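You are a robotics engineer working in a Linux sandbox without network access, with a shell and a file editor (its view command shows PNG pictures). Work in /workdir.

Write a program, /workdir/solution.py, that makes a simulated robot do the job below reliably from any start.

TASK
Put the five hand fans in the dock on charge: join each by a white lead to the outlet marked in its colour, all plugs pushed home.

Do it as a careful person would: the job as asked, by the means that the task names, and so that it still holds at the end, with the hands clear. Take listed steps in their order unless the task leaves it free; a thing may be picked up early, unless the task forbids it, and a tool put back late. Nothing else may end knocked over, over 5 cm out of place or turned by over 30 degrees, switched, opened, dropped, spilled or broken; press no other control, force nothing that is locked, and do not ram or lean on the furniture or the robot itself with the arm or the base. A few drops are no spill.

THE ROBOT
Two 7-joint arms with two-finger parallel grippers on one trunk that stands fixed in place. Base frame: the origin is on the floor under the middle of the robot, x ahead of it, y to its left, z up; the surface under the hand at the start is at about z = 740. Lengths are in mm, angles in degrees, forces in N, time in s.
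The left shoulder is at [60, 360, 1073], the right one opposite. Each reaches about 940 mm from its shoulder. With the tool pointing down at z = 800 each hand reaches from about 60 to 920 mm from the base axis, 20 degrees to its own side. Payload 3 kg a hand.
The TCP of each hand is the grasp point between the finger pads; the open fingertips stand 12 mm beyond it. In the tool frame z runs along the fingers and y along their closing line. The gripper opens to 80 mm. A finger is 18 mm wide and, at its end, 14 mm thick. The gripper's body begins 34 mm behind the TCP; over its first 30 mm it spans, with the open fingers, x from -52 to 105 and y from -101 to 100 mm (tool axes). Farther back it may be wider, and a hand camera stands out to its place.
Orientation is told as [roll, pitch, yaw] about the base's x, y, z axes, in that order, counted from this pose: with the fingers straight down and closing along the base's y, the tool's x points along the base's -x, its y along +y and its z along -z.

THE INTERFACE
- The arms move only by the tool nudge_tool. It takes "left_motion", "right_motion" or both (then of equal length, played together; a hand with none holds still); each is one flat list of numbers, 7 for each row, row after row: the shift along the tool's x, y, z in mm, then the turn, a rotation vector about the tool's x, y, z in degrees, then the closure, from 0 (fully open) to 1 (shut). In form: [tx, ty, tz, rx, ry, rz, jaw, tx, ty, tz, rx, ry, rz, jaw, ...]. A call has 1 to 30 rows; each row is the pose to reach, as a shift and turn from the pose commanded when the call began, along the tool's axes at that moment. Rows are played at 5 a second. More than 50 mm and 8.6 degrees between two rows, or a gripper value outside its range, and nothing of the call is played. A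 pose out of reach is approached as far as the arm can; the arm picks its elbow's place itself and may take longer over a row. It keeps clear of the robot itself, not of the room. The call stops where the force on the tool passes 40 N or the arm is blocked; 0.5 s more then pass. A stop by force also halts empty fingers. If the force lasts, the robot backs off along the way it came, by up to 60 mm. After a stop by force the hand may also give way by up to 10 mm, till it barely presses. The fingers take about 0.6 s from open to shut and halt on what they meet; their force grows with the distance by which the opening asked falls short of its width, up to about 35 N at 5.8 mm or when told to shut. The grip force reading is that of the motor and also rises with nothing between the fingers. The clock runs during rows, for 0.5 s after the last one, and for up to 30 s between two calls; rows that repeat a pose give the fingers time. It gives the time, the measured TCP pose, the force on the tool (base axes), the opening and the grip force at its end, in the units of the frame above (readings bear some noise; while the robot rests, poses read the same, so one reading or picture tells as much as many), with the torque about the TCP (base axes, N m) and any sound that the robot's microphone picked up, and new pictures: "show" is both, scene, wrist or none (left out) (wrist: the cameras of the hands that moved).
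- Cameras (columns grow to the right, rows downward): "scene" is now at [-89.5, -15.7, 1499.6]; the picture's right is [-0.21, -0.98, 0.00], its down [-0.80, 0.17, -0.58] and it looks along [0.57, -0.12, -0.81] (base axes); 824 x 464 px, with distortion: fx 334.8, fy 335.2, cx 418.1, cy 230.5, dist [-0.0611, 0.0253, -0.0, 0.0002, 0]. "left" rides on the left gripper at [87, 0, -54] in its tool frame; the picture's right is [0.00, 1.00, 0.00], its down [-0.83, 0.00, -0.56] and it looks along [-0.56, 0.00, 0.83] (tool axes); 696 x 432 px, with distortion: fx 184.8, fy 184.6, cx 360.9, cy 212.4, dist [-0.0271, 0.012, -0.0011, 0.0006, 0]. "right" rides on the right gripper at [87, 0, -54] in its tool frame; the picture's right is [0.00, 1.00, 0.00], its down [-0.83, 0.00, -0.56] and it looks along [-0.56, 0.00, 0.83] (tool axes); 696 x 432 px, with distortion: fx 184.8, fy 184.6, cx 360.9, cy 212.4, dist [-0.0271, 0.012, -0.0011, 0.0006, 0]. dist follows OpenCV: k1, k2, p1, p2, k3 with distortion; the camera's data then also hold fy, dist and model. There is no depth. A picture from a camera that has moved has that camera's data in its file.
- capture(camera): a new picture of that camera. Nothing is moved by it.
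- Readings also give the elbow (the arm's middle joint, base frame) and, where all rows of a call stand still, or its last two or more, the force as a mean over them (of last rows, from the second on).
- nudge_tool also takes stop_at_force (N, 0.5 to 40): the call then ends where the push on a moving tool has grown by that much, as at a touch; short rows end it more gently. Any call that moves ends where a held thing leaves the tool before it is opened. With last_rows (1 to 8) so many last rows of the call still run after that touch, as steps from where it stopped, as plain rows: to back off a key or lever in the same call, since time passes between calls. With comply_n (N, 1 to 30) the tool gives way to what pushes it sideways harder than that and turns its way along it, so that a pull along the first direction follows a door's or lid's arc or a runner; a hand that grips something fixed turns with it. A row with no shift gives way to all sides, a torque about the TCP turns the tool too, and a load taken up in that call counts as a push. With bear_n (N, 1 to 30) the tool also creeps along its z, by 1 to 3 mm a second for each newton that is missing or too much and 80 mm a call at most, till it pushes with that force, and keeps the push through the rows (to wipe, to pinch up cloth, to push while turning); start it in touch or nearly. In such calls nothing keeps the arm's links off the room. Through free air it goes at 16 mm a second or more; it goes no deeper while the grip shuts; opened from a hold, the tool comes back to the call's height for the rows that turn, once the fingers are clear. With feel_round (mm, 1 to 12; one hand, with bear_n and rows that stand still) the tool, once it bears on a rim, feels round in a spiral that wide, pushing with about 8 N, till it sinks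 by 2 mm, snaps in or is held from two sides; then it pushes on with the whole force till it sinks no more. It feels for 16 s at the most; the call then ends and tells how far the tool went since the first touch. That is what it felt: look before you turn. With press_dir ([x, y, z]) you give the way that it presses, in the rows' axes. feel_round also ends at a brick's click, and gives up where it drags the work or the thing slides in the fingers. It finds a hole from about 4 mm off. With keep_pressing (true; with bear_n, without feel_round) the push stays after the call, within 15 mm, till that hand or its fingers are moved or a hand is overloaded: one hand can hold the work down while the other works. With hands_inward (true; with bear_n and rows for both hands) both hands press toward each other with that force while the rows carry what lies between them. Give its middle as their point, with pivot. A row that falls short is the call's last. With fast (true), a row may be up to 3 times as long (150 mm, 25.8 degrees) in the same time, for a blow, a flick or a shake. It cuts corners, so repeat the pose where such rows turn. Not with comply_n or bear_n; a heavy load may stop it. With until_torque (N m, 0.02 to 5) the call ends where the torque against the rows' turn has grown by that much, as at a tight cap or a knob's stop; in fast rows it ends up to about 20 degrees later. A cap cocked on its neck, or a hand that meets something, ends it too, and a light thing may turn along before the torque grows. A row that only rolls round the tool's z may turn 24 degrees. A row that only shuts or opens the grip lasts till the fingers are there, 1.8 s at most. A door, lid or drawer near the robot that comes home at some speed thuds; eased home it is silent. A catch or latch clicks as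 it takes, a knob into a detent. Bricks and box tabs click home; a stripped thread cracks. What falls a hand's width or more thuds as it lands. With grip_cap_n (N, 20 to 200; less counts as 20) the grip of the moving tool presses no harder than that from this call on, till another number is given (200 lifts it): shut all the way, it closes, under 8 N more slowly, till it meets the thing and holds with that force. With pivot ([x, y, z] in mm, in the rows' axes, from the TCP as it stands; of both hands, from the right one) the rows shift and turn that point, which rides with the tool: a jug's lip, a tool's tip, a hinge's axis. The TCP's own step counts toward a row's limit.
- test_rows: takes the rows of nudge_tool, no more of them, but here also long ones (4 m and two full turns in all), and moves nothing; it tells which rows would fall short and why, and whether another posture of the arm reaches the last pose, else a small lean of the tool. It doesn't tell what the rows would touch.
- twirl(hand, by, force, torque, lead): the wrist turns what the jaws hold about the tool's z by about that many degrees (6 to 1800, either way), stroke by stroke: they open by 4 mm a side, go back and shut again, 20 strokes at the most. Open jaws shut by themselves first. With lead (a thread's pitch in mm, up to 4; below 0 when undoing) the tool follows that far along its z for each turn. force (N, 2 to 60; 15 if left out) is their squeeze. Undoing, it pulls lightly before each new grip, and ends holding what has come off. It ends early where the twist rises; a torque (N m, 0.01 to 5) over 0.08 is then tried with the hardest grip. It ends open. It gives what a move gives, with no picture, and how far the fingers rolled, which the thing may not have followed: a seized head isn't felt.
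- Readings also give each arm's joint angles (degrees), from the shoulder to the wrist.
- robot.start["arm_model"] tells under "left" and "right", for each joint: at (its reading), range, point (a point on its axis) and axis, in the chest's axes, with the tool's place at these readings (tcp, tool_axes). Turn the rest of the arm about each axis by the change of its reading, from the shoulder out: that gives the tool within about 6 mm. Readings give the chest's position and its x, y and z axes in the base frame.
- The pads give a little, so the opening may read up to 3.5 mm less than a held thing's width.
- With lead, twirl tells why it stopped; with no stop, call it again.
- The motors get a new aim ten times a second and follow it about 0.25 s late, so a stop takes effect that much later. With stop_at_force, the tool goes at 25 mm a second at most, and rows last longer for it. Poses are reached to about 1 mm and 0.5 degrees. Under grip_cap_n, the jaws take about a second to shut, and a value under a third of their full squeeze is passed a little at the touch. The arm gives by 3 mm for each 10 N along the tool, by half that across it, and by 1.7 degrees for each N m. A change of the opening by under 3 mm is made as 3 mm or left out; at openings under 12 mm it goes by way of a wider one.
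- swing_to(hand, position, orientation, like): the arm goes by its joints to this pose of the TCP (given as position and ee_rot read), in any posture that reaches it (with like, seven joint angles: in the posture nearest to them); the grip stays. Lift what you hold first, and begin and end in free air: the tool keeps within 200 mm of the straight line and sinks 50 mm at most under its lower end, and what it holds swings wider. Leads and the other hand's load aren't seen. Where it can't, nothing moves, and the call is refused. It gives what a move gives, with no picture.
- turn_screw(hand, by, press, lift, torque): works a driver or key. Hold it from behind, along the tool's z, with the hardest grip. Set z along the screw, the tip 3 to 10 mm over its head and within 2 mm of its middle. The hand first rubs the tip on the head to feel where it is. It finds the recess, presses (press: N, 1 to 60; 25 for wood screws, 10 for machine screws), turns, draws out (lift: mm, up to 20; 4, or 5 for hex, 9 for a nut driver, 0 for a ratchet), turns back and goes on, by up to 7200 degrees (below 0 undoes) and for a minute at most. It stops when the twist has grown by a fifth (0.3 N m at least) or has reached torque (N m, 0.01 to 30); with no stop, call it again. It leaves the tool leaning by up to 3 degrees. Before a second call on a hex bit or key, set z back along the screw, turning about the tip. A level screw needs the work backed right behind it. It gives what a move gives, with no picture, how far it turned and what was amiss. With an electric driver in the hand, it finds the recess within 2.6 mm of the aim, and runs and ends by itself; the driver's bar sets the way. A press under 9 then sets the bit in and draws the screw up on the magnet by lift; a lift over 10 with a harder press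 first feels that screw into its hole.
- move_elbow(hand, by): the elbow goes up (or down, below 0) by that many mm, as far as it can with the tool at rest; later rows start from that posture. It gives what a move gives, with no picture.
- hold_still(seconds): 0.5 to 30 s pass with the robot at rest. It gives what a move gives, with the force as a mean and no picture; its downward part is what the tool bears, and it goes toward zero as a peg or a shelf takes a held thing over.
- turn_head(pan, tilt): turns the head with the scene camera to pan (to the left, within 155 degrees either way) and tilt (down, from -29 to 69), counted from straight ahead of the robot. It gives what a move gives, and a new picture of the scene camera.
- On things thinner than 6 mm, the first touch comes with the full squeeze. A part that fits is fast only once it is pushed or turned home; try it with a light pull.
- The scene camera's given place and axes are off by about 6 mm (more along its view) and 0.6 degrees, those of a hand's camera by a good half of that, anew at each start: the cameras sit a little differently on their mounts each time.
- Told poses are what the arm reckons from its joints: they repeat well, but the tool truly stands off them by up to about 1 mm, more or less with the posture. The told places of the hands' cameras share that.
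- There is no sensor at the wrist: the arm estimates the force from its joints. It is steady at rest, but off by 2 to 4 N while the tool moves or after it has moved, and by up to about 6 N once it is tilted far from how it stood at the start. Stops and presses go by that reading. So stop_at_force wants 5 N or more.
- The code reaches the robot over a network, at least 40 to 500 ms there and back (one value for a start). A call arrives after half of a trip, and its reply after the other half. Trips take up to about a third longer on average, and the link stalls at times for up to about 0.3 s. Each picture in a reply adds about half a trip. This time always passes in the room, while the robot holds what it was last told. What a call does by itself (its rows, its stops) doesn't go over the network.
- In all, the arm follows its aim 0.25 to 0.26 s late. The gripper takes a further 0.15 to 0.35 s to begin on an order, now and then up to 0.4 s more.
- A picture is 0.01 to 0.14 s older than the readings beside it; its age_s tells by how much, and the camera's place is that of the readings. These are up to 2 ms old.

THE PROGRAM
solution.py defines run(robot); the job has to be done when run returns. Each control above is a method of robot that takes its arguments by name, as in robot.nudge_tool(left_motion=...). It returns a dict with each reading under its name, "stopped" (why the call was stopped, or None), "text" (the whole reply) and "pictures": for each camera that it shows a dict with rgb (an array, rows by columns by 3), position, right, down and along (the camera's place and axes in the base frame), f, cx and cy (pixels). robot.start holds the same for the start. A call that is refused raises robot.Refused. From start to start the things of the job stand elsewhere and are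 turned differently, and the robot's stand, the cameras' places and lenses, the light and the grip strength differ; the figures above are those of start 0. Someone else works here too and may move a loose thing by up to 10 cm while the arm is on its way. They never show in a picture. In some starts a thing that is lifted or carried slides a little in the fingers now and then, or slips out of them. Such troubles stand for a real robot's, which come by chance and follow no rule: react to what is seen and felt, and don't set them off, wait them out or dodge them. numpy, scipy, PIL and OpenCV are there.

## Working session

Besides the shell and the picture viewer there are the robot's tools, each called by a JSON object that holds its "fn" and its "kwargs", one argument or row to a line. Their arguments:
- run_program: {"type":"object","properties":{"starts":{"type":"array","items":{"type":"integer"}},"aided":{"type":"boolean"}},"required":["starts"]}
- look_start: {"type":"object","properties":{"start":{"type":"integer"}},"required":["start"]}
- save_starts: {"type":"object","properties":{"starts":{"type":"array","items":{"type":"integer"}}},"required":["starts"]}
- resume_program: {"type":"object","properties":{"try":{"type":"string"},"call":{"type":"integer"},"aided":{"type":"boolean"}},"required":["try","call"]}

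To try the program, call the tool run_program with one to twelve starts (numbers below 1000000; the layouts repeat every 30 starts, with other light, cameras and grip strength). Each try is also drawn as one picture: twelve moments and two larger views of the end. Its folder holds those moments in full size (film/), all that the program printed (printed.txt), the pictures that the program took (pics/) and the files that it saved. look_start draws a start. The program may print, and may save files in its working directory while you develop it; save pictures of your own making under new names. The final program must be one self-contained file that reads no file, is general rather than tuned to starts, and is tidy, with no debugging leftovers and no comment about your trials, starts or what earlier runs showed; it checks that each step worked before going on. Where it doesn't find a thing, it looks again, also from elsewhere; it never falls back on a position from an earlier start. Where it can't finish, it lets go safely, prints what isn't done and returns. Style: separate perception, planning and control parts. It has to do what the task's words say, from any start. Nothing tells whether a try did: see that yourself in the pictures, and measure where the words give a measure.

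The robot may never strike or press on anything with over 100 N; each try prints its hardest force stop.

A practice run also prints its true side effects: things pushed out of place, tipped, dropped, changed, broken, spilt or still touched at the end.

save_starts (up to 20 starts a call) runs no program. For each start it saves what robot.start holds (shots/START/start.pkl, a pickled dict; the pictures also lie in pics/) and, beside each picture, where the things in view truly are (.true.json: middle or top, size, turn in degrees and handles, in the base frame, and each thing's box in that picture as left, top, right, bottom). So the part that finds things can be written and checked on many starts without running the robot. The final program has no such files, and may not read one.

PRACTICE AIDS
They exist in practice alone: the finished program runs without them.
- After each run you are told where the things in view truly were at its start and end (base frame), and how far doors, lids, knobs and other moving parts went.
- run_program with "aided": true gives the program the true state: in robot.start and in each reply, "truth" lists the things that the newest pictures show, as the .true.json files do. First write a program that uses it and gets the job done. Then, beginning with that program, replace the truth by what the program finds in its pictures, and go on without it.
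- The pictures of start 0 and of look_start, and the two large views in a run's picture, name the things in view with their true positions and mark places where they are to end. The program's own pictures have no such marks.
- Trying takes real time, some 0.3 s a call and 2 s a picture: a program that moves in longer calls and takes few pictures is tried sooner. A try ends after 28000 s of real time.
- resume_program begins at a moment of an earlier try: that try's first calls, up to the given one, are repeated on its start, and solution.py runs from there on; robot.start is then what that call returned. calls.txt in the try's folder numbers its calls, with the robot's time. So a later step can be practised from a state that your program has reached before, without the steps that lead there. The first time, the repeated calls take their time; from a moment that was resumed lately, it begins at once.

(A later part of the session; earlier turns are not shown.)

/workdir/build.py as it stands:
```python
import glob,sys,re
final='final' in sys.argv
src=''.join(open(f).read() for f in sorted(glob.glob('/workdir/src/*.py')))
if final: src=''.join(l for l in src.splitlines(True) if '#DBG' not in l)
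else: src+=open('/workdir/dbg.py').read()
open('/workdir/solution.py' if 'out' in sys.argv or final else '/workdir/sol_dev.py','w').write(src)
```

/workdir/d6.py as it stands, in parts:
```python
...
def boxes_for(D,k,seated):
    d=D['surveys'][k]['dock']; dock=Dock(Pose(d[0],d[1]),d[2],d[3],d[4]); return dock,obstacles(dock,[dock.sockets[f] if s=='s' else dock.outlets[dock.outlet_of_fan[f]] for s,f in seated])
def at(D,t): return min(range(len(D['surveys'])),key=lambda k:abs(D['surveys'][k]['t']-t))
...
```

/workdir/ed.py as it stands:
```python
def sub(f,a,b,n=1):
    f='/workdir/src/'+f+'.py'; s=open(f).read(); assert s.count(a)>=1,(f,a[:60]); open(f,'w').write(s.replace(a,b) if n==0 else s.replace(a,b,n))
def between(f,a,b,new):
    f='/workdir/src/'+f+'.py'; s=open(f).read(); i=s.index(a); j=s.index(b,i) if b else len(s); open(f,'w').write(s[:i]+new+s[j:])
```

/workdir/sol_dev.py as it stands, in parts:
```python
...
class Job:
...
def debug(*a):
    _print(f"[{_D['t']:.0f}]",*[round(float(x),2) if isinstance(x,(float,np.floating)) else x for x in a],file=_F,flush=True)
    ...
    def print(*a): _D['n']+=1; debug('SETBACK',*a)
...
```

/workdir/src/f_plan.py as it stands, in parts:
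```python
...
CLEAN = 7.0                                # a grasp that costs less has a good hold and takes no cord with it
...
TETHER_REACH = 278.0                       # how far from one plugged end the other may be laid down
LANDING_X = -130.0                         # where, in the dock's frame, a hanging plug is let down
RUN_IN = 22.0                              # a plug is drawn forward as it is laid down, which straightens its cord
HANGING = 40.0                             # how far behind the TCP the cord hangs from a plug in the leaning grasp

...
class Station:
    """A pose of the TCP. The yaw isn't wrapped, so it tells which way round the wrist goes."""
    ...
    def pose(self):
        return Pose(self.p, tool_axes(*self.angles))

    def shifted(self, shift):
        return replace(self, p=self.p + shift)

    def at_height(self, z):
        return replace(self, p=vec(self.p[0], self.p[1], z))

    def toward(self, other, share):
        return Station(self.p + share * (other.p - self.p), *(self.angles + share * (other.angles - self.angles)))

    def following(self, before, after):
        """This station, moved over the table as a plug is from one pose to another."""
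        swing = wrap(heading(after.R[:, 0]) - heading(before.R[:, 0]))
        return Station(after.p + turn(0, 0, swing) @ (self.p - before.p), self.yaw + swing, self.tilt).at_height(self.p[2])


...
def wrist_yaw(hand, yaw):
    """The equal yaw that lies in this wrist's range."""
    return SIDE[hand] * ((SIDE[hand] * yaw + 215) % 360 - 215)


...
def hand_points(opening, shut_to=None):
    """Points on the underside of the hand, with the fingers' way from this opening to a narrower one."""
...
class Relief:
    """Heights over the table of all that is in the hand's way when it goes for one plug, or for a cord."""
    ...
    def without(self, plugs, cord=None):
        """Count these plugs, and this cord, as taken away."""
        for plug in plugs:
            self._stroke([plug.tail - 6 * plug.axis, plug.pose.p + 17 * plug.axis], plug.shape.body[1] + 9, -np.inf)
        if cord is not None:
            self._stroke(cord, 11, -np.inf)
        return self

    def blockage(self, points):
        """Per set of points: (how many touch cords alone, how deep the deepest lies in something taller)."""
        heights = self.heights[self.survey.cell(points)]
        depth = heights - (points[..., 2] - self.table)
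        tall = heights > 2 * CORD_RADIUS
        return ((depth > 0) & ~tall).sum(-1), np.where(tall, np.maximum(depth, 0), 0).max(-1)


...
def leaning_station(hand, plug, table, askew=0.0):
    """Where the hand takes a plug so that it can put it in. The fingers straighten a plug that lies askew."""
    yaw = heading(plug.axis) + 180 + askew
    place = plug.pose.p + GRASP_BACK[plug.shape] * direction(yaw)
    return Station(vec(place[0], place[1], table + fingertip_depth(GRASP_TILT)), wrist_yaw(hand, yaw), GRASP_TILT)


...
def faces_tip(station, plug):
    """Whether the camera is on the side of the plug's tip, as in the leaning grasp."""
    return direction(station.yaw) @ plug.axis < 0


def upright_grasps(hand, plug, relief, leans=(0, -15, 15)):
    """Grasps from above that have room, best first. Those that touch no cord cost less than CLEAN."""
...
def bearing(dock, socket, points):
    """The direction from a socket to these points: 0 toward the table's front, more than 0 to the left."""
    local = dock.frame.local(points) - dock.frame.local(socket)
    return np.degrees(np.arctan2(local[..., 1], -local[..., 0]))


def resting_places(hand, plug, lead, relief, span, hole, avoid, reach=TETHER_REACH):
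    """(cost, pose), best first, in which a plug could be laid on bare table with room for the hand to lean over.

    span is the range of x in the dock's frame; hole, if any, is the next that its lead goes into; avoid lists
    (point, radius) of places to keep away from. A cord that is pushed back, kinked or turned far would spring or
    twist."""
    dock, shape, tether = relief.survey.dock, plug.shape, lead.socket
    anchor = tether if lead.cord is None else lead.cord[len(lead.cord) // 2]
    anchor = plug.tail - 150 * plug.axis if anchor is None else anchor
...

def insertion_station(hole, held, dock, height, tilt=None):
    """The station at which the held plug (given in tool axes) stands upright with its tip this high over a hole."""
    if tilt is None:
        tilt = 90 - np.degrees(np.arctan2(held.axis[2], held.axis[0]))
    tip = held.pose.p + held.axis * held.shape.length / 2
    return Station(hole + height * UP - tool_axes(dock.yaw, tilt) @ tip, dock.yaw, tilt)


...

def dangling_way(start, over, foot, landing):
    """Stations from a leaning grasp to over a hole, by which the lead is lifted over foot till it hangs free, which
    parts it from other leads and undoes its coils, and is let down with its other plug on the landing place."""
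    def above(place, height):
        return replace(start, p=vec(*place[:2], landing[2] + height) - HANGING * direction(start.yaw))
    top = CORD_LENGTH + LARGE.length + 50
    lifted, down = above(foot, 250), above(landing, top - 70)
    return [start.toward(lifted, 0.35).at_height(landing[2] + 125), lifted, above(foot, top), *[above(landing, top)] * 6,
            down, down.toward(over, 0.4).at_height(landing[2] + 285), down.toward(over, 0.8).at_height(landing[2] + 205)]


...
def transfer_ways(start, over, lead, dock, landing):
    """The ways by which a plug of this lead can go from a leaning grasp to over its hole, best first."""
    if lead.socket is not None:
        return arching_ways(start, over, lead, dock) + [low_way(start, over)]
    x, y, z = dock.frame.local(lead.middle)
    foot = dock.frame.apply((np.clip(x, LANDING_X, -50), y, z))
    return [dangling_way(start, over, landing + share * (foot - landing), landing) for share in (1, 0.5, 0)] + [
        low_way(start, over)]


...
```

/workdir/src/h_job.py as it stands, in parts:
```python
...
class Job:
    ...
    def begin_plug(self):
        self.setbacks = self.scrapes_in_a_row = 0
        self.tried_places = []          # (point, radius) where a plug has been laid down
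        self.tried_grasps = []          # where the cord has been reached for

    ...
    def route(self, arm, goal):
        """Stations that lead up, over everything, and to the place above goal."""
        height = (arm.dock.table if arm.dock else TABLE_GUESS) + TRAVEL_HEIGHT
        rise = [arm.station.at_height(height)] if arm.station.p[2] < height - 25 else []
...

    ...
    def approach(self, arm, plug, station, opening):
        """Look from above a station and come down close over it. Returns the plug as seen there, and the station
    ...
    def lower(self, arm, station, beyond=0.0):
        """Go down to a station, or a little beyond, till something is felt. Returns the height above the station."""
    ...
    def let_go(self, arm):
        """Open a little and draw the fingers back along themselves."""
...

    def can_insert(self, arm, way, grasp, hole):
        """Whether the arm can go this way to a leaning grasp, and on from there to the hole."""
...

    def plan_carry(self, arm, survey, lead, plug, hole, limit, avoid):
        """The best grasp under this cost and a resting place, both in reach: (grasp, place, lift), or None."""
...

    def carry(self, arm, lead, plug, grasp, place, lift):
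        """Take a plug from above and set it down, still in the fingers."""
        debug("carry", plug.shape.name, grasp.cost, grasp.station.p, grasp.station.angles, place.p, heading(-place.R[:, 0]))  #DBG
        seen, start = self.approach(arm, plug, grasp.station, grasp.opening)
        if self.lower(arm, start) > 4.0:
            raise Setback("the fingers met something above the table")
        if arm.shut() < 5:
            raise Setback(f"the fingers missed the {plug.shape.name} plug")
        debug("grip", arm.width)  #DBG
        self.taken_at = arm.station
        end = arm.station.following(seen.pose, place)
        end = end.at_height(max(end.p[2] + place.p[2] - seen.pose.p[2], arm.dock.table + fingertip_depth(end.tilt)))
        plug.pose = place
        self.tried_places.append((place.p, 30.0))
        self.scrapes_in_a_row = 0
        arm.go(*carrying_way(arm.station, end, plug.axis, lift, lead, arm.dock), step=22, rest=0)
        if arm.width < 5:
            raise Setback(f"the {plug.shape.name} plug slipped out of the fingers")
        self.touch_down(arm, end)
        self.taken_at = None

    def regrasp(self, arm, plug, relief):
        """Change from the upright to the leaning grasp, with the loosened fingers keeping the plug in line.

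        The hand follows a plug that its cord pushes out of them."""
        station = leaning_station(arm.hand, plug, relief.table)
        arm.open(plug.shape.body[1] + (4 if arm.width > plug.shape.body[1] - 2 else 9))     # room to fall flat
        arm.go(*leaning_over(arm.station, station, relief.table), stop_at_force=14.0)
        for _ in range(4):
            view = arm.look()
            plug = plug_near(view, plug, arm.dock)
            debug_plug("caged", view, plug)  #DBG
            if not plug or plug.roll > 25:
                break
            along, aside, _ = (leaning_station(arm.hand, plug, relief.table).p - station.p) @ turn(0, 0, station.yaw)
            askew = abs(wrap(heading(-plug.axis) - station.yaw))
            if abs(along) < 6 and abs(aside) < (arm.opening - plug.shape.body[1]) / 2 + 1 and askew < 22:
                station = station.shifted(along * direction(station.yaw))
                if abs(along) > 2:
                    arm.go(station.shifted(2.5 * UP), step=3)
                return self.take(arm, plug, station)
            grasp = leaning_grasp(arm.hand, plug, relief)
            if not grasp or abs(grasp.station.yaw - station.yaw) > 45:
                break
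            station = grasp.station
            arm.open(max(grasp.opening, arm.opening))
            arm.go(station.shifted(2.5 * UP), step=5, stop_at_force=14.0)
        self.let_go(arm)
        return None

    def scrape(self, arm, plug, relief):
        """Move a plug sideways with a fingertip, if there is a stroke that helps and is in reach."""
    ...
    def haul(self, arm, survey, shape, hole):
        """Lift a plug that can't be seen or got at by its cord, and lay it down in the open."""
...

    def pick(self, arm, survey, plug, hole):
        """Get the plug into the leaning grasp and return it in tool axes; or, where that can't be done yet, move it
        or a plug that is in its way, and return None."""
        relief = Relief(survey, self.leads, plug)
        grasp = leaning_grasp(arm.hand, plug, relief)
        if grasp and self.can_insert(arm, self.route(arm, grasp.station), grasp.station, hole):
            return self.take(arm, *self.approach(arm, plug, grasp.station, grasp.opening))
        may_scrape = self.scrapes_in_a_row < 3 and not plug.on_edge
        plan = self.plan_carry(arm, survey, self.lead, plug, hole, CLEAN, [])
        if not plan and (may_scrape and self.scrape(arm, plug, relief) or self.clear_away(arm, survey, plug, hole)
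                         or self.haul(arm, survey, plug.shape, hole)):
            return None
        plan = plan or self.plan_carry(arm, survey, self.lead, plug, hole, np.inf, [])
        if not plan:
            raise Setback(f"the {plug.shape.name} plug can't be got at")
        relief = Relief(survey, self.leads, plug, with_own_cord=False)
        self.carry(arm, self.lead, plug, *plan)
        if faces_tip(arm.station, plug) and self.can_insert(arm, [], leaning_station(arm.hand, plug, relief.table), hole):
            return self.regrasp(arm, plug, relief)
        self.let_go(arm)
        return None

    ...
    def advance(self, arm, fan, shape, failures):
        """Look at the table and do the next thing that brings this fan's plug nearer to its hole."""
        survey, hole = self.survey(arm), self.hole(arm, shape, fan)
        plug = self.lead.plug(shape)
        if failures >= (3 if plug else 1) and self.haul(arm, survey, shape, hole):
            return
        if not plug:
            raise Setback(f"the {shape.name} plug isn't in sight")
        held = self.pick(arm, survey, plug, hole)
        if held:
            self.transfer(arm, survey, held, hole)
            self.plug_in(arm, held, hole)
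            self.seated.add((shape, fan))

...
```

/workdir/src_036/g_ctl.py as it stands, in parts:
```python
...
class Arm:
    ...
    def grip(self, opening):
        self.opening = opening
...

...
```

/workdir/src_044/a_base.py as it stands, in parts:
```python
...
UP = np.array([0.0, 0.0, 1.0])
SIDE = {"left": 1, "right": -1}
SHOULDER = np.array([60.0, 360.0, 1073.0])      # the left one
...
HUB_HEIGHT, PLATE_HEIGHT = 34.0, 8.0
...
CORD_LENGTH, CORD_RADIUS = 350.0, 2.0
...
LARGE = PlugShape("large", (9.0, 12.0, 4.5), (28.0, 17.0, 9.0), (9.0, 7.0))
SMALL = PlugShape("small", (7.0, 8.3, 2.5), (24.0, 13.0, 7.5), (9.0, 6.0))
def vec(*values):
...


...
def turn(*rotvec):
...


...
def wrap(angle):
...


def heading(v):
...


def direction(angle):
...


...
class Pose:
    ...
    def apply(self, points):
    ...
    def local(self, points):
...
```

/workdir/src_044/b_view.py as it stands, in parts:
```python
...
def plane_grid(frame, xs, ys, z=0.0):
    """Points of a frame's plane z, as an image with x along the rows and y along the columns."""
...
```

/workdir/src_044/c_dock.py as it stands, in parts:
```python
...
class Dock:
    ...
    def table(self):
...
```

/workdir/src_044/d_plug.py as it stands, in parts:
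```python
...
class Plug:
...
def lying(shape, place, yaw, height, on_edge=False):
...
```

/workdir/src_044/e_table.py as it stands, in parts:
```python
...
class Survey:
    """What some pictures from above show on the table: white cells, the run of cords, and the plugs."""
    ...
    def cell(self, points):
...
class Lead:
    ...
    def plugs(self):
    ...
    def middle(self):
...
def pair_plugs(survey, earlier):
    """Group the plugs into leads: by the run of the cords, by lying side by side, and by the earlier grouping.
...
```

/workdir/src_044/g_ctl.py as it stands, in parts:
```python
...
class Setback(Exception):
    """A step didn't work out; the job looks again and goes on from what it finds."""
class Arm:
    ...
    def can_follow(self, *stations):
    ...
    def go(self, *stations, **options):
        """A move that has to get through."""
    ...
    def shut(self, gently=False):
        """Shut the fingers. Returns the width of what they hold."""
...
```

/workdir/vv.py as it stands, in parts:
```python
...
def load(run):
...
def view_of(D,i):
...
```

View /workdir/v/m.png

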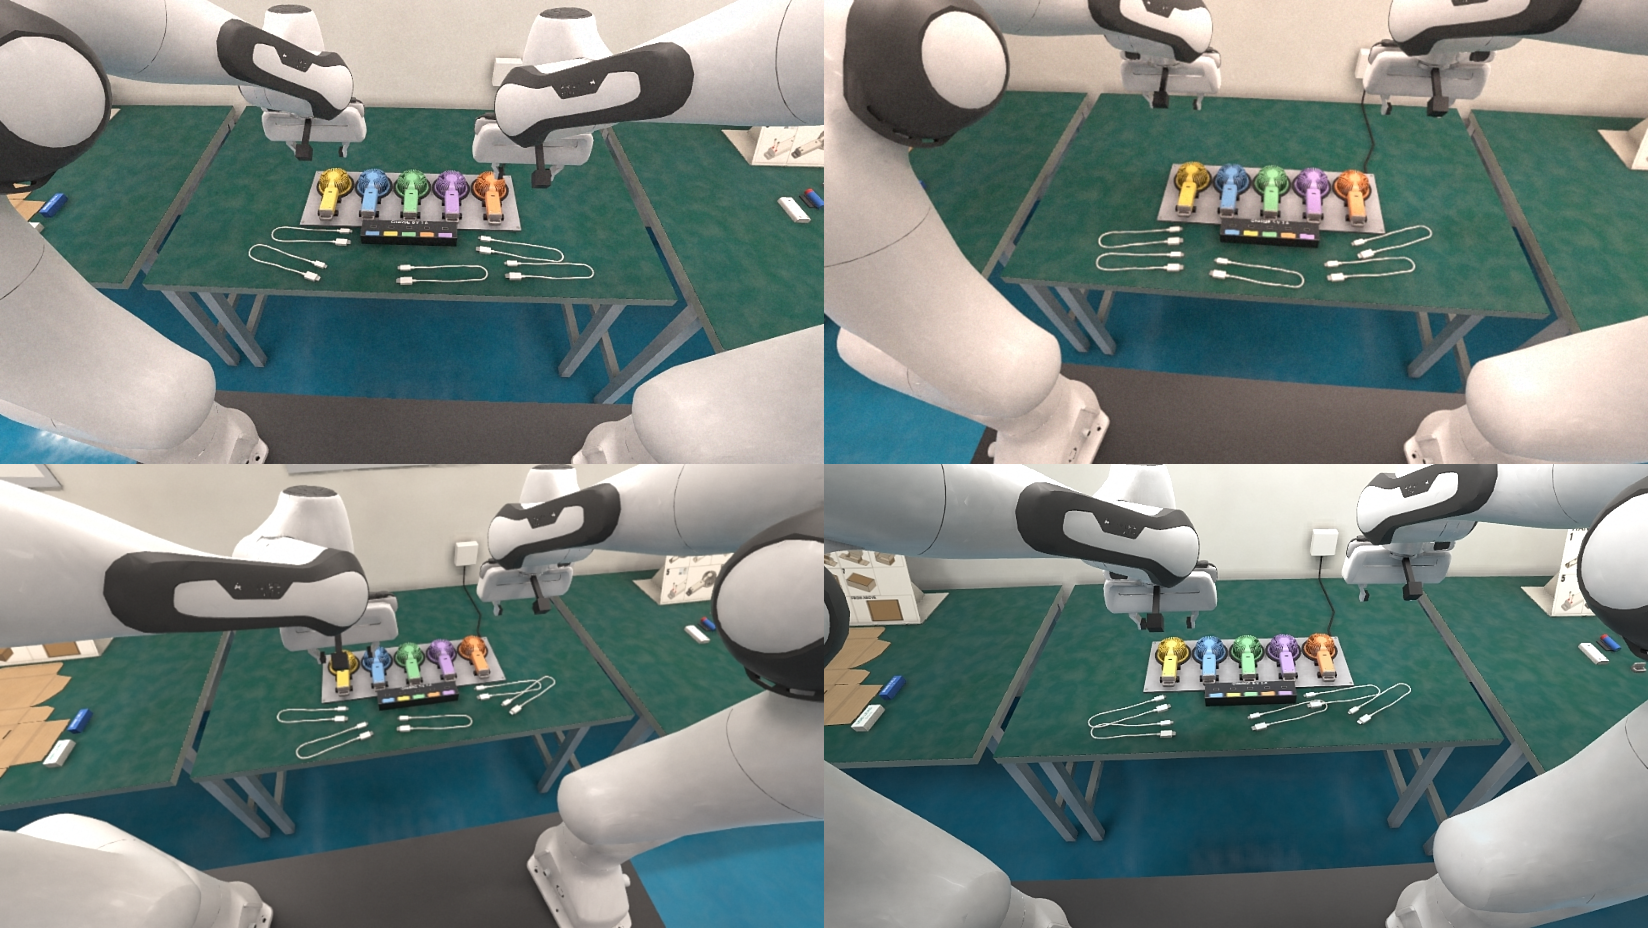

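```bash
cd /workdir; cat > e8.py <<'EOF'
from ed import *
between('f_plan','def resting_places(','def insertion_station(','''def table_spots(hand, relief, span):
    """Points of the table, in this range of x in the dock's frame, that have been seen and that a hand can work at."""
    survey = relief.survey
    spots = plane_grid(survey.dock.frame, np.arange(*span, 10.0), np.arange(-450, 451, 15.0), -HUB_HEIGHT).reshape(-1, 3)
    return spots[survey.known[survey.cell(spots)] & (SIDE[hand] * spots[:, 1] > -270)]


def crowding(hand, shape, relief, spots, yaw):
    """The cost of a plug's lying at each spot with its tail toward yaw, where the hand needs room to lean over it."""
    model = Plug(shape, lying(shape, (0, 0), yaw + 180, 0))
    bed = plane_grid(Pose(0.5 * UP, model.pose.R), np.arange(-30, 30, 3.5), np.arange(-30, 31, 3.5)).reshape(-1, 3)
    hull = hand_points(shape.body[1] + 12) * (1, 1.02, 1)
    points = np.vstack([bed, leaning_station(hand, model, 0).shifted(-3 * model.axis).pose.apply(hull),
                        Station(13 * UP, yaw).pose.apply(hull)])
    cords, depth = relief.blockage(spots[:, None] + points[points[:, 2] < 90])
    shoulder = np.linalg.norm((spots - 130 * model.axis - SHOULDER * (1, SIDE[hand], 1))[:, :2], axis=1)
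    return (4 * np.minimum(cords, 10) + 0.5 * cords + 100 * (depth > 0) + 5 * depth + 0.03 * abs(yaw)
            + 0.2 * max(SIDE[hand] * yaw - 75, 0) + 0.5 * np.maximum(shoulder - 630, 0) + 0.5 * np.maximum(300 - shoulder, 0))


def remoteness(spots, hole, avoid):
    """The cost of spots that are far from a hole, if one is given, or within some (point, radius) to be avoided."""
    cost = sum(20.0 * (np.linalg.norm(spots - point, axis=1) < radius) for point, radius in avoid)
    return cost if hole is None else cost + 0.4 * np.maximum(abs(spots - hole)[:, 1] - 250, 0)


def resting_places(hand, plug, lead, relief, span, hole, avoid, reach=TETHER_REACH):
    """(cost, pose), best first, in which a plug could be laid on bare table with room for the hand to lean over.

    hole, if any, is the next that its lead goes into. A cord that is pushed back, kinked or turned far would spring
    or twist."""
    dock, shape, tether = relief.survey.dock, plug.shape, lead.socket
    anchor = tether if lead.cord is None else lead.cord[len(lead.cord) // 2]
    anchor = plug.tail - 150 * plug.axis if anchor is None else anchor
    spots = table_spots(hand, relief, span)
    if tether is not None:
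        spots = spots[np.linalg.norm(spots - tether, axis=1) < reach]
    distance = np.linalg.norm(spots - plug.pose.p, axis=1)
    penalty = 0.1 * distance + 0.3 * np.maximum(distance - 150, 0) + remoteness(spots, hole, avoid)
    if tether is None:
        penalty += 0.25 * np.maximum(np.linalg.norm(plug.pose.p - anchor) - np.linalg.norm(spots - anchor, axis=1), 0)
        penalty += 30 * plug.on_edge * (distance < 60)
    elif plug.on_edge:      # an arch of cord that leans to one side twists it; drawn taut to the other side, it doesn't
        wanted = -np.copysign(25, bearing(dock, tether, plug.pose.p))
        penalty += 3 * abs(bearing(dock, tether, spots) - wanted) + reach - np.linalg.norm(spots - tether, axis=1)
    else:
        penalty += 0.6 * np.maximum(abs(bearing(dock, tether, spots)) - 20, 0)
    options = []
    for yaw in SIDE[hand] * np.arange(-105, 106, 15):
        trailing = anchor - spots - 25 * direction(yaw)
        kink = abs(wrap(np.degrees(np.arctan2(trailing[:, 1], trailing[:, 0])) - yaw))
        swing = abs(wrap(yaw + 180 - heading(plug.axis)))
        cost = (penalty + crowding(hand, shape, relief, spots, yaw) + 0.3 * np.maximum(kink - 25, 0)
                + 0.08 * swing + 0.5 * max(swing - 50, 0) * (not plug.on_edge))
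        options += [(cost[i], lying(shape, spots[i], yaw + 180, relief.table)) for i in np.argsort(cost)[:2]]
    return sorted(options, key=lambda option: option[0])


def straight_places(hand, relief, hole, avoid):
    """Poses (small plug, large plug), best first, in which a lead could lie straight along the table's front."""
    dock, options = relief.survey.dock, []
    spots = table_spots(hand, relief, (dock.edge + 48, -70))
    for yaw in dock.yaw + vec(90, -90):
        ends = spots + STRAIGHT_LEAD * direction(yaw)
        track = spots[:, None] + np.arange(30, 130, 4)[:, None] * direction(yaw) + 0.5 * UP
        room = ends[:, None] + Station(13 * UP, yaw).pose.apply(hand_points(40.0))
        cost = (crowding(hand, SMALL, relief, spots, yaw) + remoteness(spots, hole, avoid) + 3 * relief.blockage(track)[1]
                + 0.5 * np.minimum(relief.blockage(room)[0], 20) + 3 * relief.blockage(room)[1]
                + 0.02 * abs(spots - hole)[:, 1] + 0.05 * abs(dock.frame.local(spots)[:, 0] - LANDING_X - 20))
        usable = (abs(ends[:, 1]) < 500) & (abs(dock.frame.local(ends)[:, 1]) < 470) & (SIDE[hand] * ends[:, 1] > -250)
        options += [(cost[i], lying(SMALL, spots[i], yaw + 180, relief.table), lying(LARGE, ends[i], yaw, relief.table))
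                    for i in np.argsort(cost) if usable[i]][:12:3]
    return [option[1:] for option in sorted(options, key=lambda option: option[0])]


def spreading_way(hand, start, plug, foot, place, far_place, relief):
    """Stations by which a plug, gripped from above, is lifted over foot till its lead hangs free, and is then drawn
    down to a place so that the other plug comes to lie flat at far_place."""
    run = place.R[:, 0]
    if plug.on_edge:        # its cord hangs with a quarter turn
        place = Pose(place.p, turn(0, 0, -90 * np.sign(run[1])) @ place.R)
    end = start.following(plug.pose, place)
    end = replace(end, yaw=wrist_yaw(hand, end.yaw))
    depth = relief.blockage(end.pose.apply(hand_points(40.0)))[1]

    def above(point, height, station=end):
        return replace(station, p=vec(*point[:2], relief.table + height)).shifted(
            HANGING * turn(0, 0, station.yaw - start.yaw) @ plug.axis)
    top, tip = CORD_LENGTH + LARGE.length + 50, far_place.p - 18 * run
    lifted = above(foot, 250, start)
    return [start.toward(lifted, 0.35).at_height(relief.table + 125), lifted, above(foot, top, start),
            *[above(tip, top)] * 8, above(tip, top - 55), above(tip + 60 * run, top - 100),
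            above(tip + 170 * run, top - 215), end.shifted(45 * UP - 20 * run), end.shifted((depth + 6) * UP)]


''')
sub('f_plan','HANGING = 40.0 ','STRAIGHT_LEAD = 365.0                      # between the plugs of a lead that is laid out\nHANGING = 40.0 ')
between('f_plan','    x, y, z = dock.frame.local(lead.middle)','    return [dangling_way(','    foot = lifting_foot(dock, lead)\n')
sub('f_plan','def dangling_way(','''def lifting_foot(dock, lead):
    """The place over which a lead is lifted off the table."""
    x, y, z = dock.frame.local(lead.middle)
    return dock.frame.apply((np.clip(x, LANDING_X, -50), y, z))


def dangling_way(''')
sub('h_job','    def pick(self','''    def spread(self, arm, survey, hole):
        """Lift the lead by a plug till it hangs free of coils and twists, and lay it out straight."""
        lead = self.lead
        if lead.socket is not None:
            return False
        relief = Relief(survey, self.leads).without(lead.plugs, lead.cord)
        places = straight_places(arm.hand, relief, hole, self.tried_places)
        for plug in lead.plugs[::-1 if self.spreads % 3 < 2 else 1]:
            grasps = [g for g in upright_grasps(arm.hand, plug, Relief(survey, self.leads, plug)) if g.cost < CLEAN]
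            flipped = [g for g in grasps if faces_tip(g.station, plug) != faces_tip(grasps[0].station, plug)]
            for (small, large), grasp in itertools.product(places, grasps[:1] + flipped[:1]):
                ends = (small, large) if plug.shape is SMALL else (large, small)
                way = spreading_way(arm.hand, grasp.station, plug, lifting_foot(arm.dock, lead), *ends, relief)
                if arm.can_follow(*self.route(arm, grasp.station), grasp.station, *way):
                    debug("spread", plug.shape.name, grasp.cost, grasp.station.angles, way[-1].angles, small.p, large.p)  #DBG
                    self.spreads += 1
                    self.grip(arm, plug, grasp)
                    self.tried_places.append((small.p, 30.0))
                    arm.go(*way, step=16, rest=0)
                    lead.small, lead.large, lead.cord = Plug(SMALL, small, 0.5), Plug(LARGE, large, 0.5), None
                    self.carries_in_a_row = 0
                    self.let_go(arm)
                    return True
        return False

    def pick(self''')
between('h_job','        may_scrape = self','        plan = plan or','''        if self.carries_in_a_row >= 2 and self.spread(arm, survey, hole):
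            return None
        may_scrape = self.scrapes_in_a_row < 3 and not plug.on_edge
        plan = self.plan_carry(arm, survey, self.lead, plug, hole, CLEAN, [])
        if not plan and (may_scrape and self.scrape(arm, plug, relief) or self.spread(arm, survey, hole)
                         or self.clear_away(arm, survey, plug, hole) or self.haul(arm, survey, plug.shape, hole)):
            return None
''')
sub('h_job','''        self.carry(arm, self.lead, plug, *plan)
        if faces''','''        self.carries_in_a_row += 1
        self.carry(arm, self.lead, plug, *plan)
        if faces''')
between('h_job','    def carry(self','        end = arm.station.following(seen','''    def grip(self, arm, plug, grasp):
        """Take a plug from above. Returns it as seen just before."""
        seen, start = self.approach(arm, plug, grasp.station, grasp.opening)
        if self.lower(arm, start) > 4.0:
            raise Setback("the fingers met something above the table")
        if arm.shut() < 5:
            raise Setback(f"the fingers missed the {plug.shape.name} plug")
        debug("grip", arm.width)  #DBG
        self.taken_at, self.scrapes_in_a_row = arm.station, 0
        return seen

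    def carry(self, arm, lead, plug, grasp, place, lift):
        """Take a plug from above and set it down, still in the fingers."""
        debug("carry", plug.shape.name, grasp.cost, grasp.station.p, grasp.station.angles, place.p, heading(-place.R[:, 0]))  #DBG
        seen = self.grip(arm, plug, grasp)
''')
sub('h_job','''        self.tried_places.append((place.p, 30.0))
        self.scrapes_in_a_row = 0
        arm.go(*carrying''','''        self.tried_places.append((place.p, 30.0))
        arm.go(*carrying''')
sub('h_job','self.setbacks = self.scrapes_in_a_row = 0','self.setbacks = self.spreads = self.scrapes_in_a_row = self.carries_in_a_row = 0')
sub('h_job','if failures >= (3 if plug else 1) and self.haul(arm, survey, shape, hole):','if failures >= (3 if plug else 1) and (self.spread(arm, survey, hole) or self.haul(arm, survey, shape, hole)):')
sub('h_job','''        if grasp and self.can_insert(''','''        debug("leaning", bool(grasp), plug.roll, plug.pitch, plug.lowest - relief.table)  #DBG
        if grasp and self.can_insert(''')
sub('h_job','''        self.let_go(arm)
        return None

    def clear_away''','''        debug("no regrasp", faces_tip(arm.station, plug))  #DBG
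        self.let_go(arm)
        return None

    def clear_away''')
EOF
python3 e8.py; python3 build.py out; python3 build.py; python3 -c "import sol_dev"; cat dev.py | head -60; cat d6.py
```

```text
import os; os.system('python3 /workdir/build.py')
from sol_dev import *
from sol_dev import _cmp
import pickle,json,time,glob,sys
np.set_printoptions(precision=2,suppress=True,linewidth=160)
def tool_of(st,h): return Pose(vec(*st[h+'_position']),Rotation.from_euler('xyz',st[h+'_ee_rot'],degrees=True).as_matrix()@TOOL_DOWN)
def mkview(e,mount=np.zeros(6)):
    tag,h,r,st=e
    if h=='scene': return View(r['pictures'][h])
    return View(r['pictures'][h],mount,tool_of(st,h),st[h+'_grip_width'])
def load16(s): return pickle.load(open(f'runs/016_start{s}/log.pkl','rb'))
def trueC(tr):
    f=[x for x in tr if 'fan' in x['name']][0]; k={'yellow':220,'blue':110,'green':0,'purple':-110,'orange':-220}[f['name'].split()[0]]
    return vec(f['centre'][0]-127,f['centre'][1]-k,774)
S16=[2,3,5,7,9,12,14,16]
def save(name,im): cv2.imwrite(name,np.clip(im,0,255).astype(np.uint8)[...,::-1] if im.ndim==3 else np.clip(im,0,255).astype(np.uint8))
__all__=[k for k in dir() if not k.startswith('__')]
from vv import *
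from t_sur import show
def boxes_for(D,k,seated):
    d=D['surveys'][k]['dock']; dock=Dock(Pose(d[0],d[1]),d[2],d[3],d[4]); return dock,obstacles(dock,[dock.sockets[f] if s=='s' else dock.outlets[dock.outlet_of_fan[f]] for s,f in seated])
def at(D,t): return min(range(len(D['surveys'])),key=lambda k:abs(D['surveys'][k]['t']-t))
def why(run,items):
    D=load(run); ims=[]
    for t,hand,c,seated in items:
        k=at(D,t); dock,b=boxes_for(D,k,seated); S=Survey([view_of(D,i) for i in D['surveys'][k]['views']],dock,b); L=pair_plugs(S,[])
        p=min(S.plugs,key=lambda p:np.linalg.norm(dock.frame.local(p.pose.p)[:2]-c)); R=Relief(S,L,p); st=leaning_station(hand,p,R.table)
        P=st.pose.apply(hand_points(p.shape.body[1]+6,p.shape.body[1]))
        print(t,p.roll,p.pitch,p.lowest,st.yaw,R.blockage(P),leaning_grasp(hand,p,R) is not None)
        im=show(S); h=np.kron(R.heights>0,np.ones((2,2),bool)); im[h]=im[h]*0.5+(100,60,0)
        bad=R.heights[S.cell(P)]>P[:,2]-R.table
        for q,bb in zip(dock.frame.local(P),bad):
            if q[2]<-25 or bb: cv2.circle(im,(int(q[1]-S.YS[0]),int(q[0]-S.XS[0])),1 if bb else 0,(255,0,0) if bb else (0,255,255),-1)
        y=int(c[1]-S.YS[0]); ims.append(cv2.resize(im[90:330,y-150:y+150],None,fx=1.4,fy=1.4))
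    save('v/m.png',np.hstack(ims))
if __name__=='__main__': why('021_start1',[(201,'right',(-125,131),[('s',2)]),(563,'left',(-114,195),[('s',2),('l',2)]),(908,'right',(-91,-195),[('s',2),('l',2),('s',3)])])
```

```bash
cd /workdir; python3 - <<'EOF'
from ed import *
sub('h_job','''        if lead.socket is not None:
            return False
        relief = Relief(survey, self.leads).without''','''        if lead.socket is not None or self.spreads >= 4:
            return False
        relief = Relief(survey, self.leads).without''')
EOF
cat > d21.py <<'EOF'
from d6 import *
D=load('041_start16'); k=at(D,1405); seated=[(s,f) for s in 'sl' for f in (1,2,3)]
dock,b=boxes_for(D,k,seated); dock.edge=-168; S=Survey([view_of(D,i) for i in D['surveys'][k]['views']],dock,b); L=pair_plugs(S,[])
lead=max(L,key=lambda l:l.middle[1]); print([dock.frame.local(p.pose.p) for p in lead.plugs])
t=time.time(); R=Relief(S,L).without(lead.plugs,lead.cord); P=straight_places('left',R,dock.sockets[0],[]); print(time.time()-t)
for s,l in P: print(dock.frame.local(s.p),heading(s.R[:,0]),dock.frame.local(l.p),heading(l.R[:,0]))
plug=lead.large; G=[g for g in upright_grasps('left',plug,Relief(S,L,plug)) if g.cost<CLEAN]; print(len(G),G[0].cost,G[0].station)
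for st in spreading_way('left',G[0].station,plug,lifting_foot(dock,lead),P[0][1],P[0][0],R): print(dock.frame.local(st.p),st.angles)
EOF
python3 d21.py
```

```text
[array([  9.47, 169.38, -29.78]), array([-28.5 , 170.59, -29.03])]
0.13881492614746094
[-110.    225.    -30.25] 90.14616450241486 [-110.  -140.   -29.5] -89.85383549758514
[-100.    225.    -30.25] 90.14616450241486 [-100.  -140.   -29.5] -89.85383549758514
[-120.    240.    -30.25] 90.14616450241486 [-120.  -125.   -29.5] -89.85383549758514
[-90.   210.   -30.25] 90.14616450241486 [ -90.  -155.   -29.5] -89.85383549758514
[-120.     90.    -30.25] -89.85383549758517 [-120.   455.   -29.5] 90.14616450241486
[-120.   -210.    -30.25] -89.85383549758517 [-120.   155.   -29.5] 90.14616450241486
[-100.   -225.    -30.25] -89.85383549758517 [-100.   140.   -29.5] 90.14616450241486
[-120.   -240.    -30.25] -89.85383549758517 [-120.   125.   -29.5] 90.14616450241486
34 0.0 Station(p=array([541.14, 211.62, 753.71]), yaw=np.float64(87.81698304138513), tilt=0, roll=0.0)
[-36.6 195.   91. ] [87.82  0.    0.  ]
[-51.63 240.33 215.99] [87.82  0.    0.  ]
[-51.63 240.33 411.99] [87.82  0.    0.  ]
[-110.    203.    411.99] [90.15  0.    0.  ]
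[-110.    203.    411.99] [90.15  0.    0.  ]
[-110.    203.    411.99] [90.15  0.    0.  ]
[-110.    203.    411.99] [90.15  0.    0.  ]
[-110.    203.    411.99] [90.15  0.    0.  ]
[-110.    203.    411.99] [90.15  0.    0.  ]
[-110.    203.    411.99] [90.15  0.    0.  ]
[-110.    203.    411.99] [90.15  0.    0.  ]
[-110.    203.    356.99] [90.15  0.    0.  ]
[-110.    143.    311.99] [90.15  0.    0.  ]
[-110.     33.    196.99] [90.15  0.    0.  ]
[-110.  -120.    24.2] [90.15  0.    0.  ]
[-110.  -140.   -14.8] [90.15  0.    0.  ]
```

```bash
cd /workdir; python3 build.py out
```

```text
(no output)
```

{"fn": "run_program", "kwargs": {
  "starts": [16,8,17,20],
  "aided": true
}}

```text
start 16: the program ran to its end; ended at 1165 s after 643 calls; force stops 1, the hardest at 40 N; side effects: none; picture: runs/045_start16/film.png
truly, at the start (base frame, mm): white lead middle [564.0, 319.0, 742.0]; large plug middle [541.0, 210.0, 744.0], turned 178.0 degrees; small plug middle [579.0, 209.0, 744.0], turned 178.0 degrees; white lead middle [488.0, 363.0, 742.0]; large plug middle [435.0, 266.0, 744.0], turned 161.0 degrees; small plug middle [471.0, 253.0, 744.0], turned 161.0 degrees; white lead middle [457.0, -67.0, 742.0]; large plug middle [430.0, 40.0, 744.0], turned 4.0 degrees; small plug middle [468.0, 43.0, 744.0], turned 4.0 degrees; white lead middle [530.0, -262.0, 742.0]; large plug middle [528.0, -151.0, 744.0], turned -9.0 degrees; small plug middle [565.0, -156.0, 744.0], turned -9.0 degrees; white lead middle [473.0, -325.0, 742.0]; large plug middle [452.0, -216.0, 744.0], turned 1.0 degrees; small plug middle [490.0, -215.0, 744.0], turned 1.0 degrees; yellow hand fan middle [697.0, 260.0, 769.0], turned -90.0 degrees
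truly, at the end (base frame, mm): white lead middle [656.0, 170.0, 821.0]; large plug middle [571.0, 85.0, 788.0], turned -90.0 degrees; small plug middle [687.0, 260.0, 794.0], turned 91.0 degrees; white lead middle [636.0, 187.0, 797.0]; large plug middle [569.0, 130.0, 788.0], turned 90.0 degrees; small plug middle [687.0, 150.0, 794.0], turned 91.0 degrees; white lead middle [648.0, -18.0, 809.0]; large plug middle [570.0, 40.0, 788.0], turned 90.0 degrees; small plug middle [687.0, 41.0, 794.0], turned 90.0 degrees; white lead middle [653.0, -100.0, 805.0]; large plug middle [570.0, -5.0, 788.0], turned -90.0 degrees; small plug middle [687.0, -180.0, 794.0], turned 89.0 degrees; white lead middle [638.0, -107.0, 799.0]; large plug middle [569.0, -50.0, 788.0], turned 90.0 degrees; small plug middle [687.0, -70.0, 795.0], turned 89.0 degrees
seated 10 setbacks 1

start 8: the program ran to its end; ended at 1422 s after 872 calls; force stops 1, the hardest at 40 N; side effects: none; picture: runs/045_start8/film.png
truly, at the start (base frame, mm): white lead middle [411.0, 353.0, 742.0]; large plug middle [384.0, 246.0, 744.0], turned 176.0 degrees; small plug middle [422.0, 243.0, 744.0], turned 176.0 degrees; white lead middle [330.0, 402.0, 742.0]; large plug middle [310.0, 294.0, 744.0], turned 180.0 degrees; small plug middle [348.0, 293.0, 744.0], turned 180.0 degrees; white lead middle [332.0, 69.0, 742.0]; large plug middle [302.0, 176.0, 744.0], turned 6.0 degrees; small plug middle [340.0, 180.0, 744.0], turned 6.0 degrees; white lead middle [399.0, -238.0, 743.0]; large plug middle [386.0, -132.0, 744.0], turned -4.0 degrees; small plug middle [424.0, -126.0, 744.0], turned -6.0 degrees; white lead middle [360.0, -320.0, 743.0]; large plug middle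 [315.0, -213.0, 744.0], turned 14.0 degrees; small plug middle [360.0, -214.0, 744.0], turned 16.0 degrees; orange hand fan middle [547.0, -180.0, 769.0], turned -90.0 degrees
truly, at the end (base frame, mm): white lead middle [498.0, 182.0, 804.0]; large plug middle [420.0, 85.0, 788.0], turned -90.0 degrees; small plug middle [537.0, 260.0, 794.0], turned 91.0 degrees; white lead middle [484.0, 189.0, 795.0]; large plug middle [420.0, 130.0, 788.0], turned 90.0 degrees; small plug middle [536.0, 150.0, 794.0], turned 90.0 degrees; white lead middle [497.0, -18.0, 809.0]; large plug middle [420.0, 40.0, 788.0], turned 89.0 degrees; small plug middle [537.0, 40.0, 794.0], turned 89.0 degrees; white lead middle [506.0, -100.0, 806.0]; large plug middle [420.0, -5.0, 788.0], turned -90.0 degrees; small plug middle [537.0, -180.0, 794.0], turned 89.0 degrees; white lead middle [486.0, -108.0, 799.0]; large plug middle [419.0, -50.0, 788.0], turned 89.0 degrees; small plug middle [536.0, -70.0, 794.0], turned 90.0 degrees; yellow hand fan middle [547.0, 260.0, 769.0], turned -90.0 degrees
seated 10 setbacks 2

start 17: the program ran to its end; ended at 2802 s after 1654 calls; force stops 1, the hardest at 40 N; side effects: none; picture: runs/045_start17/film.png
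truly, at the start (base frame, mm): white lead middle [374.0, 352.0, 743.0]; large plug middle [375.0, 243.0, 744.0], turned -175.0 degrees; small plug middle [413.0, 247.0, 744.0], turned -168.0 degrees; white lead middle [320.0, 382.0, 743.0]; large plug middle [285.0, 277.0, 744.0], turned 171.0 degrees; small plug middle [322.0, 271.0, 744.0], turned 172.0 degrees; white lead middle [311.0, -64.0, 742.0]; large plug middle [301.0, 47.0, 744.0], turned -4.0 degrees; small plug middle [339.0, 44.0, 744.0], turned -4.0 degrees; white lead middle [413.0, -299.0, 742.0]; large plug middle [390.0, -190.0, 744.0], turned 2.0 degrees; small plug middle [428.0, -189.0, 744.0], turned 2.0 degrees; white lead middle [335.0, -277.0, 742.0]; large plug middle [320.0, -167.0, 744.0], turned -2.0 degrees; small plug middle [358.0, -168.0, 744.0], turned -2.0 degrees; yellow hand fan middle [547.0, 260.0, 769.0], turned -90.0 degrees
truly, at the end (base frame, mm): white lead middle [486.0, 188.0, 795.0]; large plug middle [420.0, 130.0, 788.0], turned 90.0 degrees; small plug middle [536.0, 149.0, 794.0], turned 92.0 degrees; white lead middle [467.0, 201.0, 802.0]; large plug middle [421.0, 85.0, 788.0], turned 90.0 degrees; small plug middle [536.0, 260.0, 794.0], turned 92.0 degrees; white lead middle [498.0, -17.0, 805.0]; large plug middle [420.0, 40.0, 788.0], turned 90.0 degrees; small plug middle [537.0, 41.0, 794.0], turned 90.0 degrees; white lead middle [517.0, -73.0, 821.0]; large plug middle [420.0, -5.0, 788.0], turned -89.0 degrees; small plug middle [537.0, -179.0, 794.0], turned 90.0 degrees; white lead middle [476.0, -56.0, 810.0]; large plug middle [420.0, -50.0, 788.0], turned -90.0 degrees; small plug middle [536.0, -70.0, 794.0], turned 90.0 degrees; yellow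 hand fan middle [546.0, 260.0, 769.0], turned -90.0 degrees
seated 10 setbacks 16

start 20: the program ran to its end; ended at 1051 s after 637 calls; force stops 0; side effects: none; picture: runs/045_start20/film.png
truly, at the start (base frame, mm): white lead middle [484.0, 335.0, 742.0]; large plug middle [482.0, 224.0, 744.0], turned -171.0 degrees; small plug middle [520.0, 230.0, 744.0], turned -171.0 degrees; white lead middle [416.0, 320.0, 742.0]; large plug middle [405.0, 210.0, 744.0], turned -176.0 degrees; small plug middle [443.0, 213.0, 744.0], turned -176.0 degrees; white lead middle [403.0, -10.0, 742.0]; large plug middle [395.0, 100.0, 744.0], turned -6.0 degrees; small plug middle [433.0, 97.0, 744.0], turned -6.0 degrees; white lead middle [538.0, -342.0, 742.0]; large plug middle [479.0, -247.0, 744.0], turned 22.0 degrees; small plug middle [514.0, -233.0, 744.0], turned 22.0 degrees; white lead middle [446.0, -275.0, 742.0]; large plug middle [408.0, -171.0, 744.0], turned 10.0 degrees; small plug middle [445.0, -164.0, 744.0], turned 10.0 degrees; yellow hand fan middle [647.0, 210.0, 769.0], turned -90.0 degrees
truly, at the end (base frame, mm): white lead middle [567.0, 154.0, 809.0]; large plug middle [520.0, 35.0, 788.0], turned 90.0 degrees; small plug middle [638.0, 210.0, 794.0], turned 91.0 degrees; white lead middle [588.0, 137.0, 796.0]; large plug middle [520.0, 80.0, 788.0], turned 91.0 degrees; small plug middle [638.0, 100.0, 794.0], turned 91.0 degrees; white lead middle [593.0, 10.0, 808.0]; large plug middle [520.0, -10.0, 788.0], turned -90.0 degrees; small plug middle [637.0, -10.0, 794.0], turned 90.0 degrees; white lead middle [567.0, -176.0, 811.0]; large plug middle [520.0, -55.0, 788.0], turned 89.0 degrees;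 small plug middle [637.0, -230.0, 794.0], turned 89.0 degrees; white lead middle [588.0, -157.0, 799.0]; large plug middle [519.0, -100.0, 788.0], turned 91.0 degrees; small plug middle [636.0, -120.0, 794.0], turned 90.0 degrees
seated 10 setbacks 0
```

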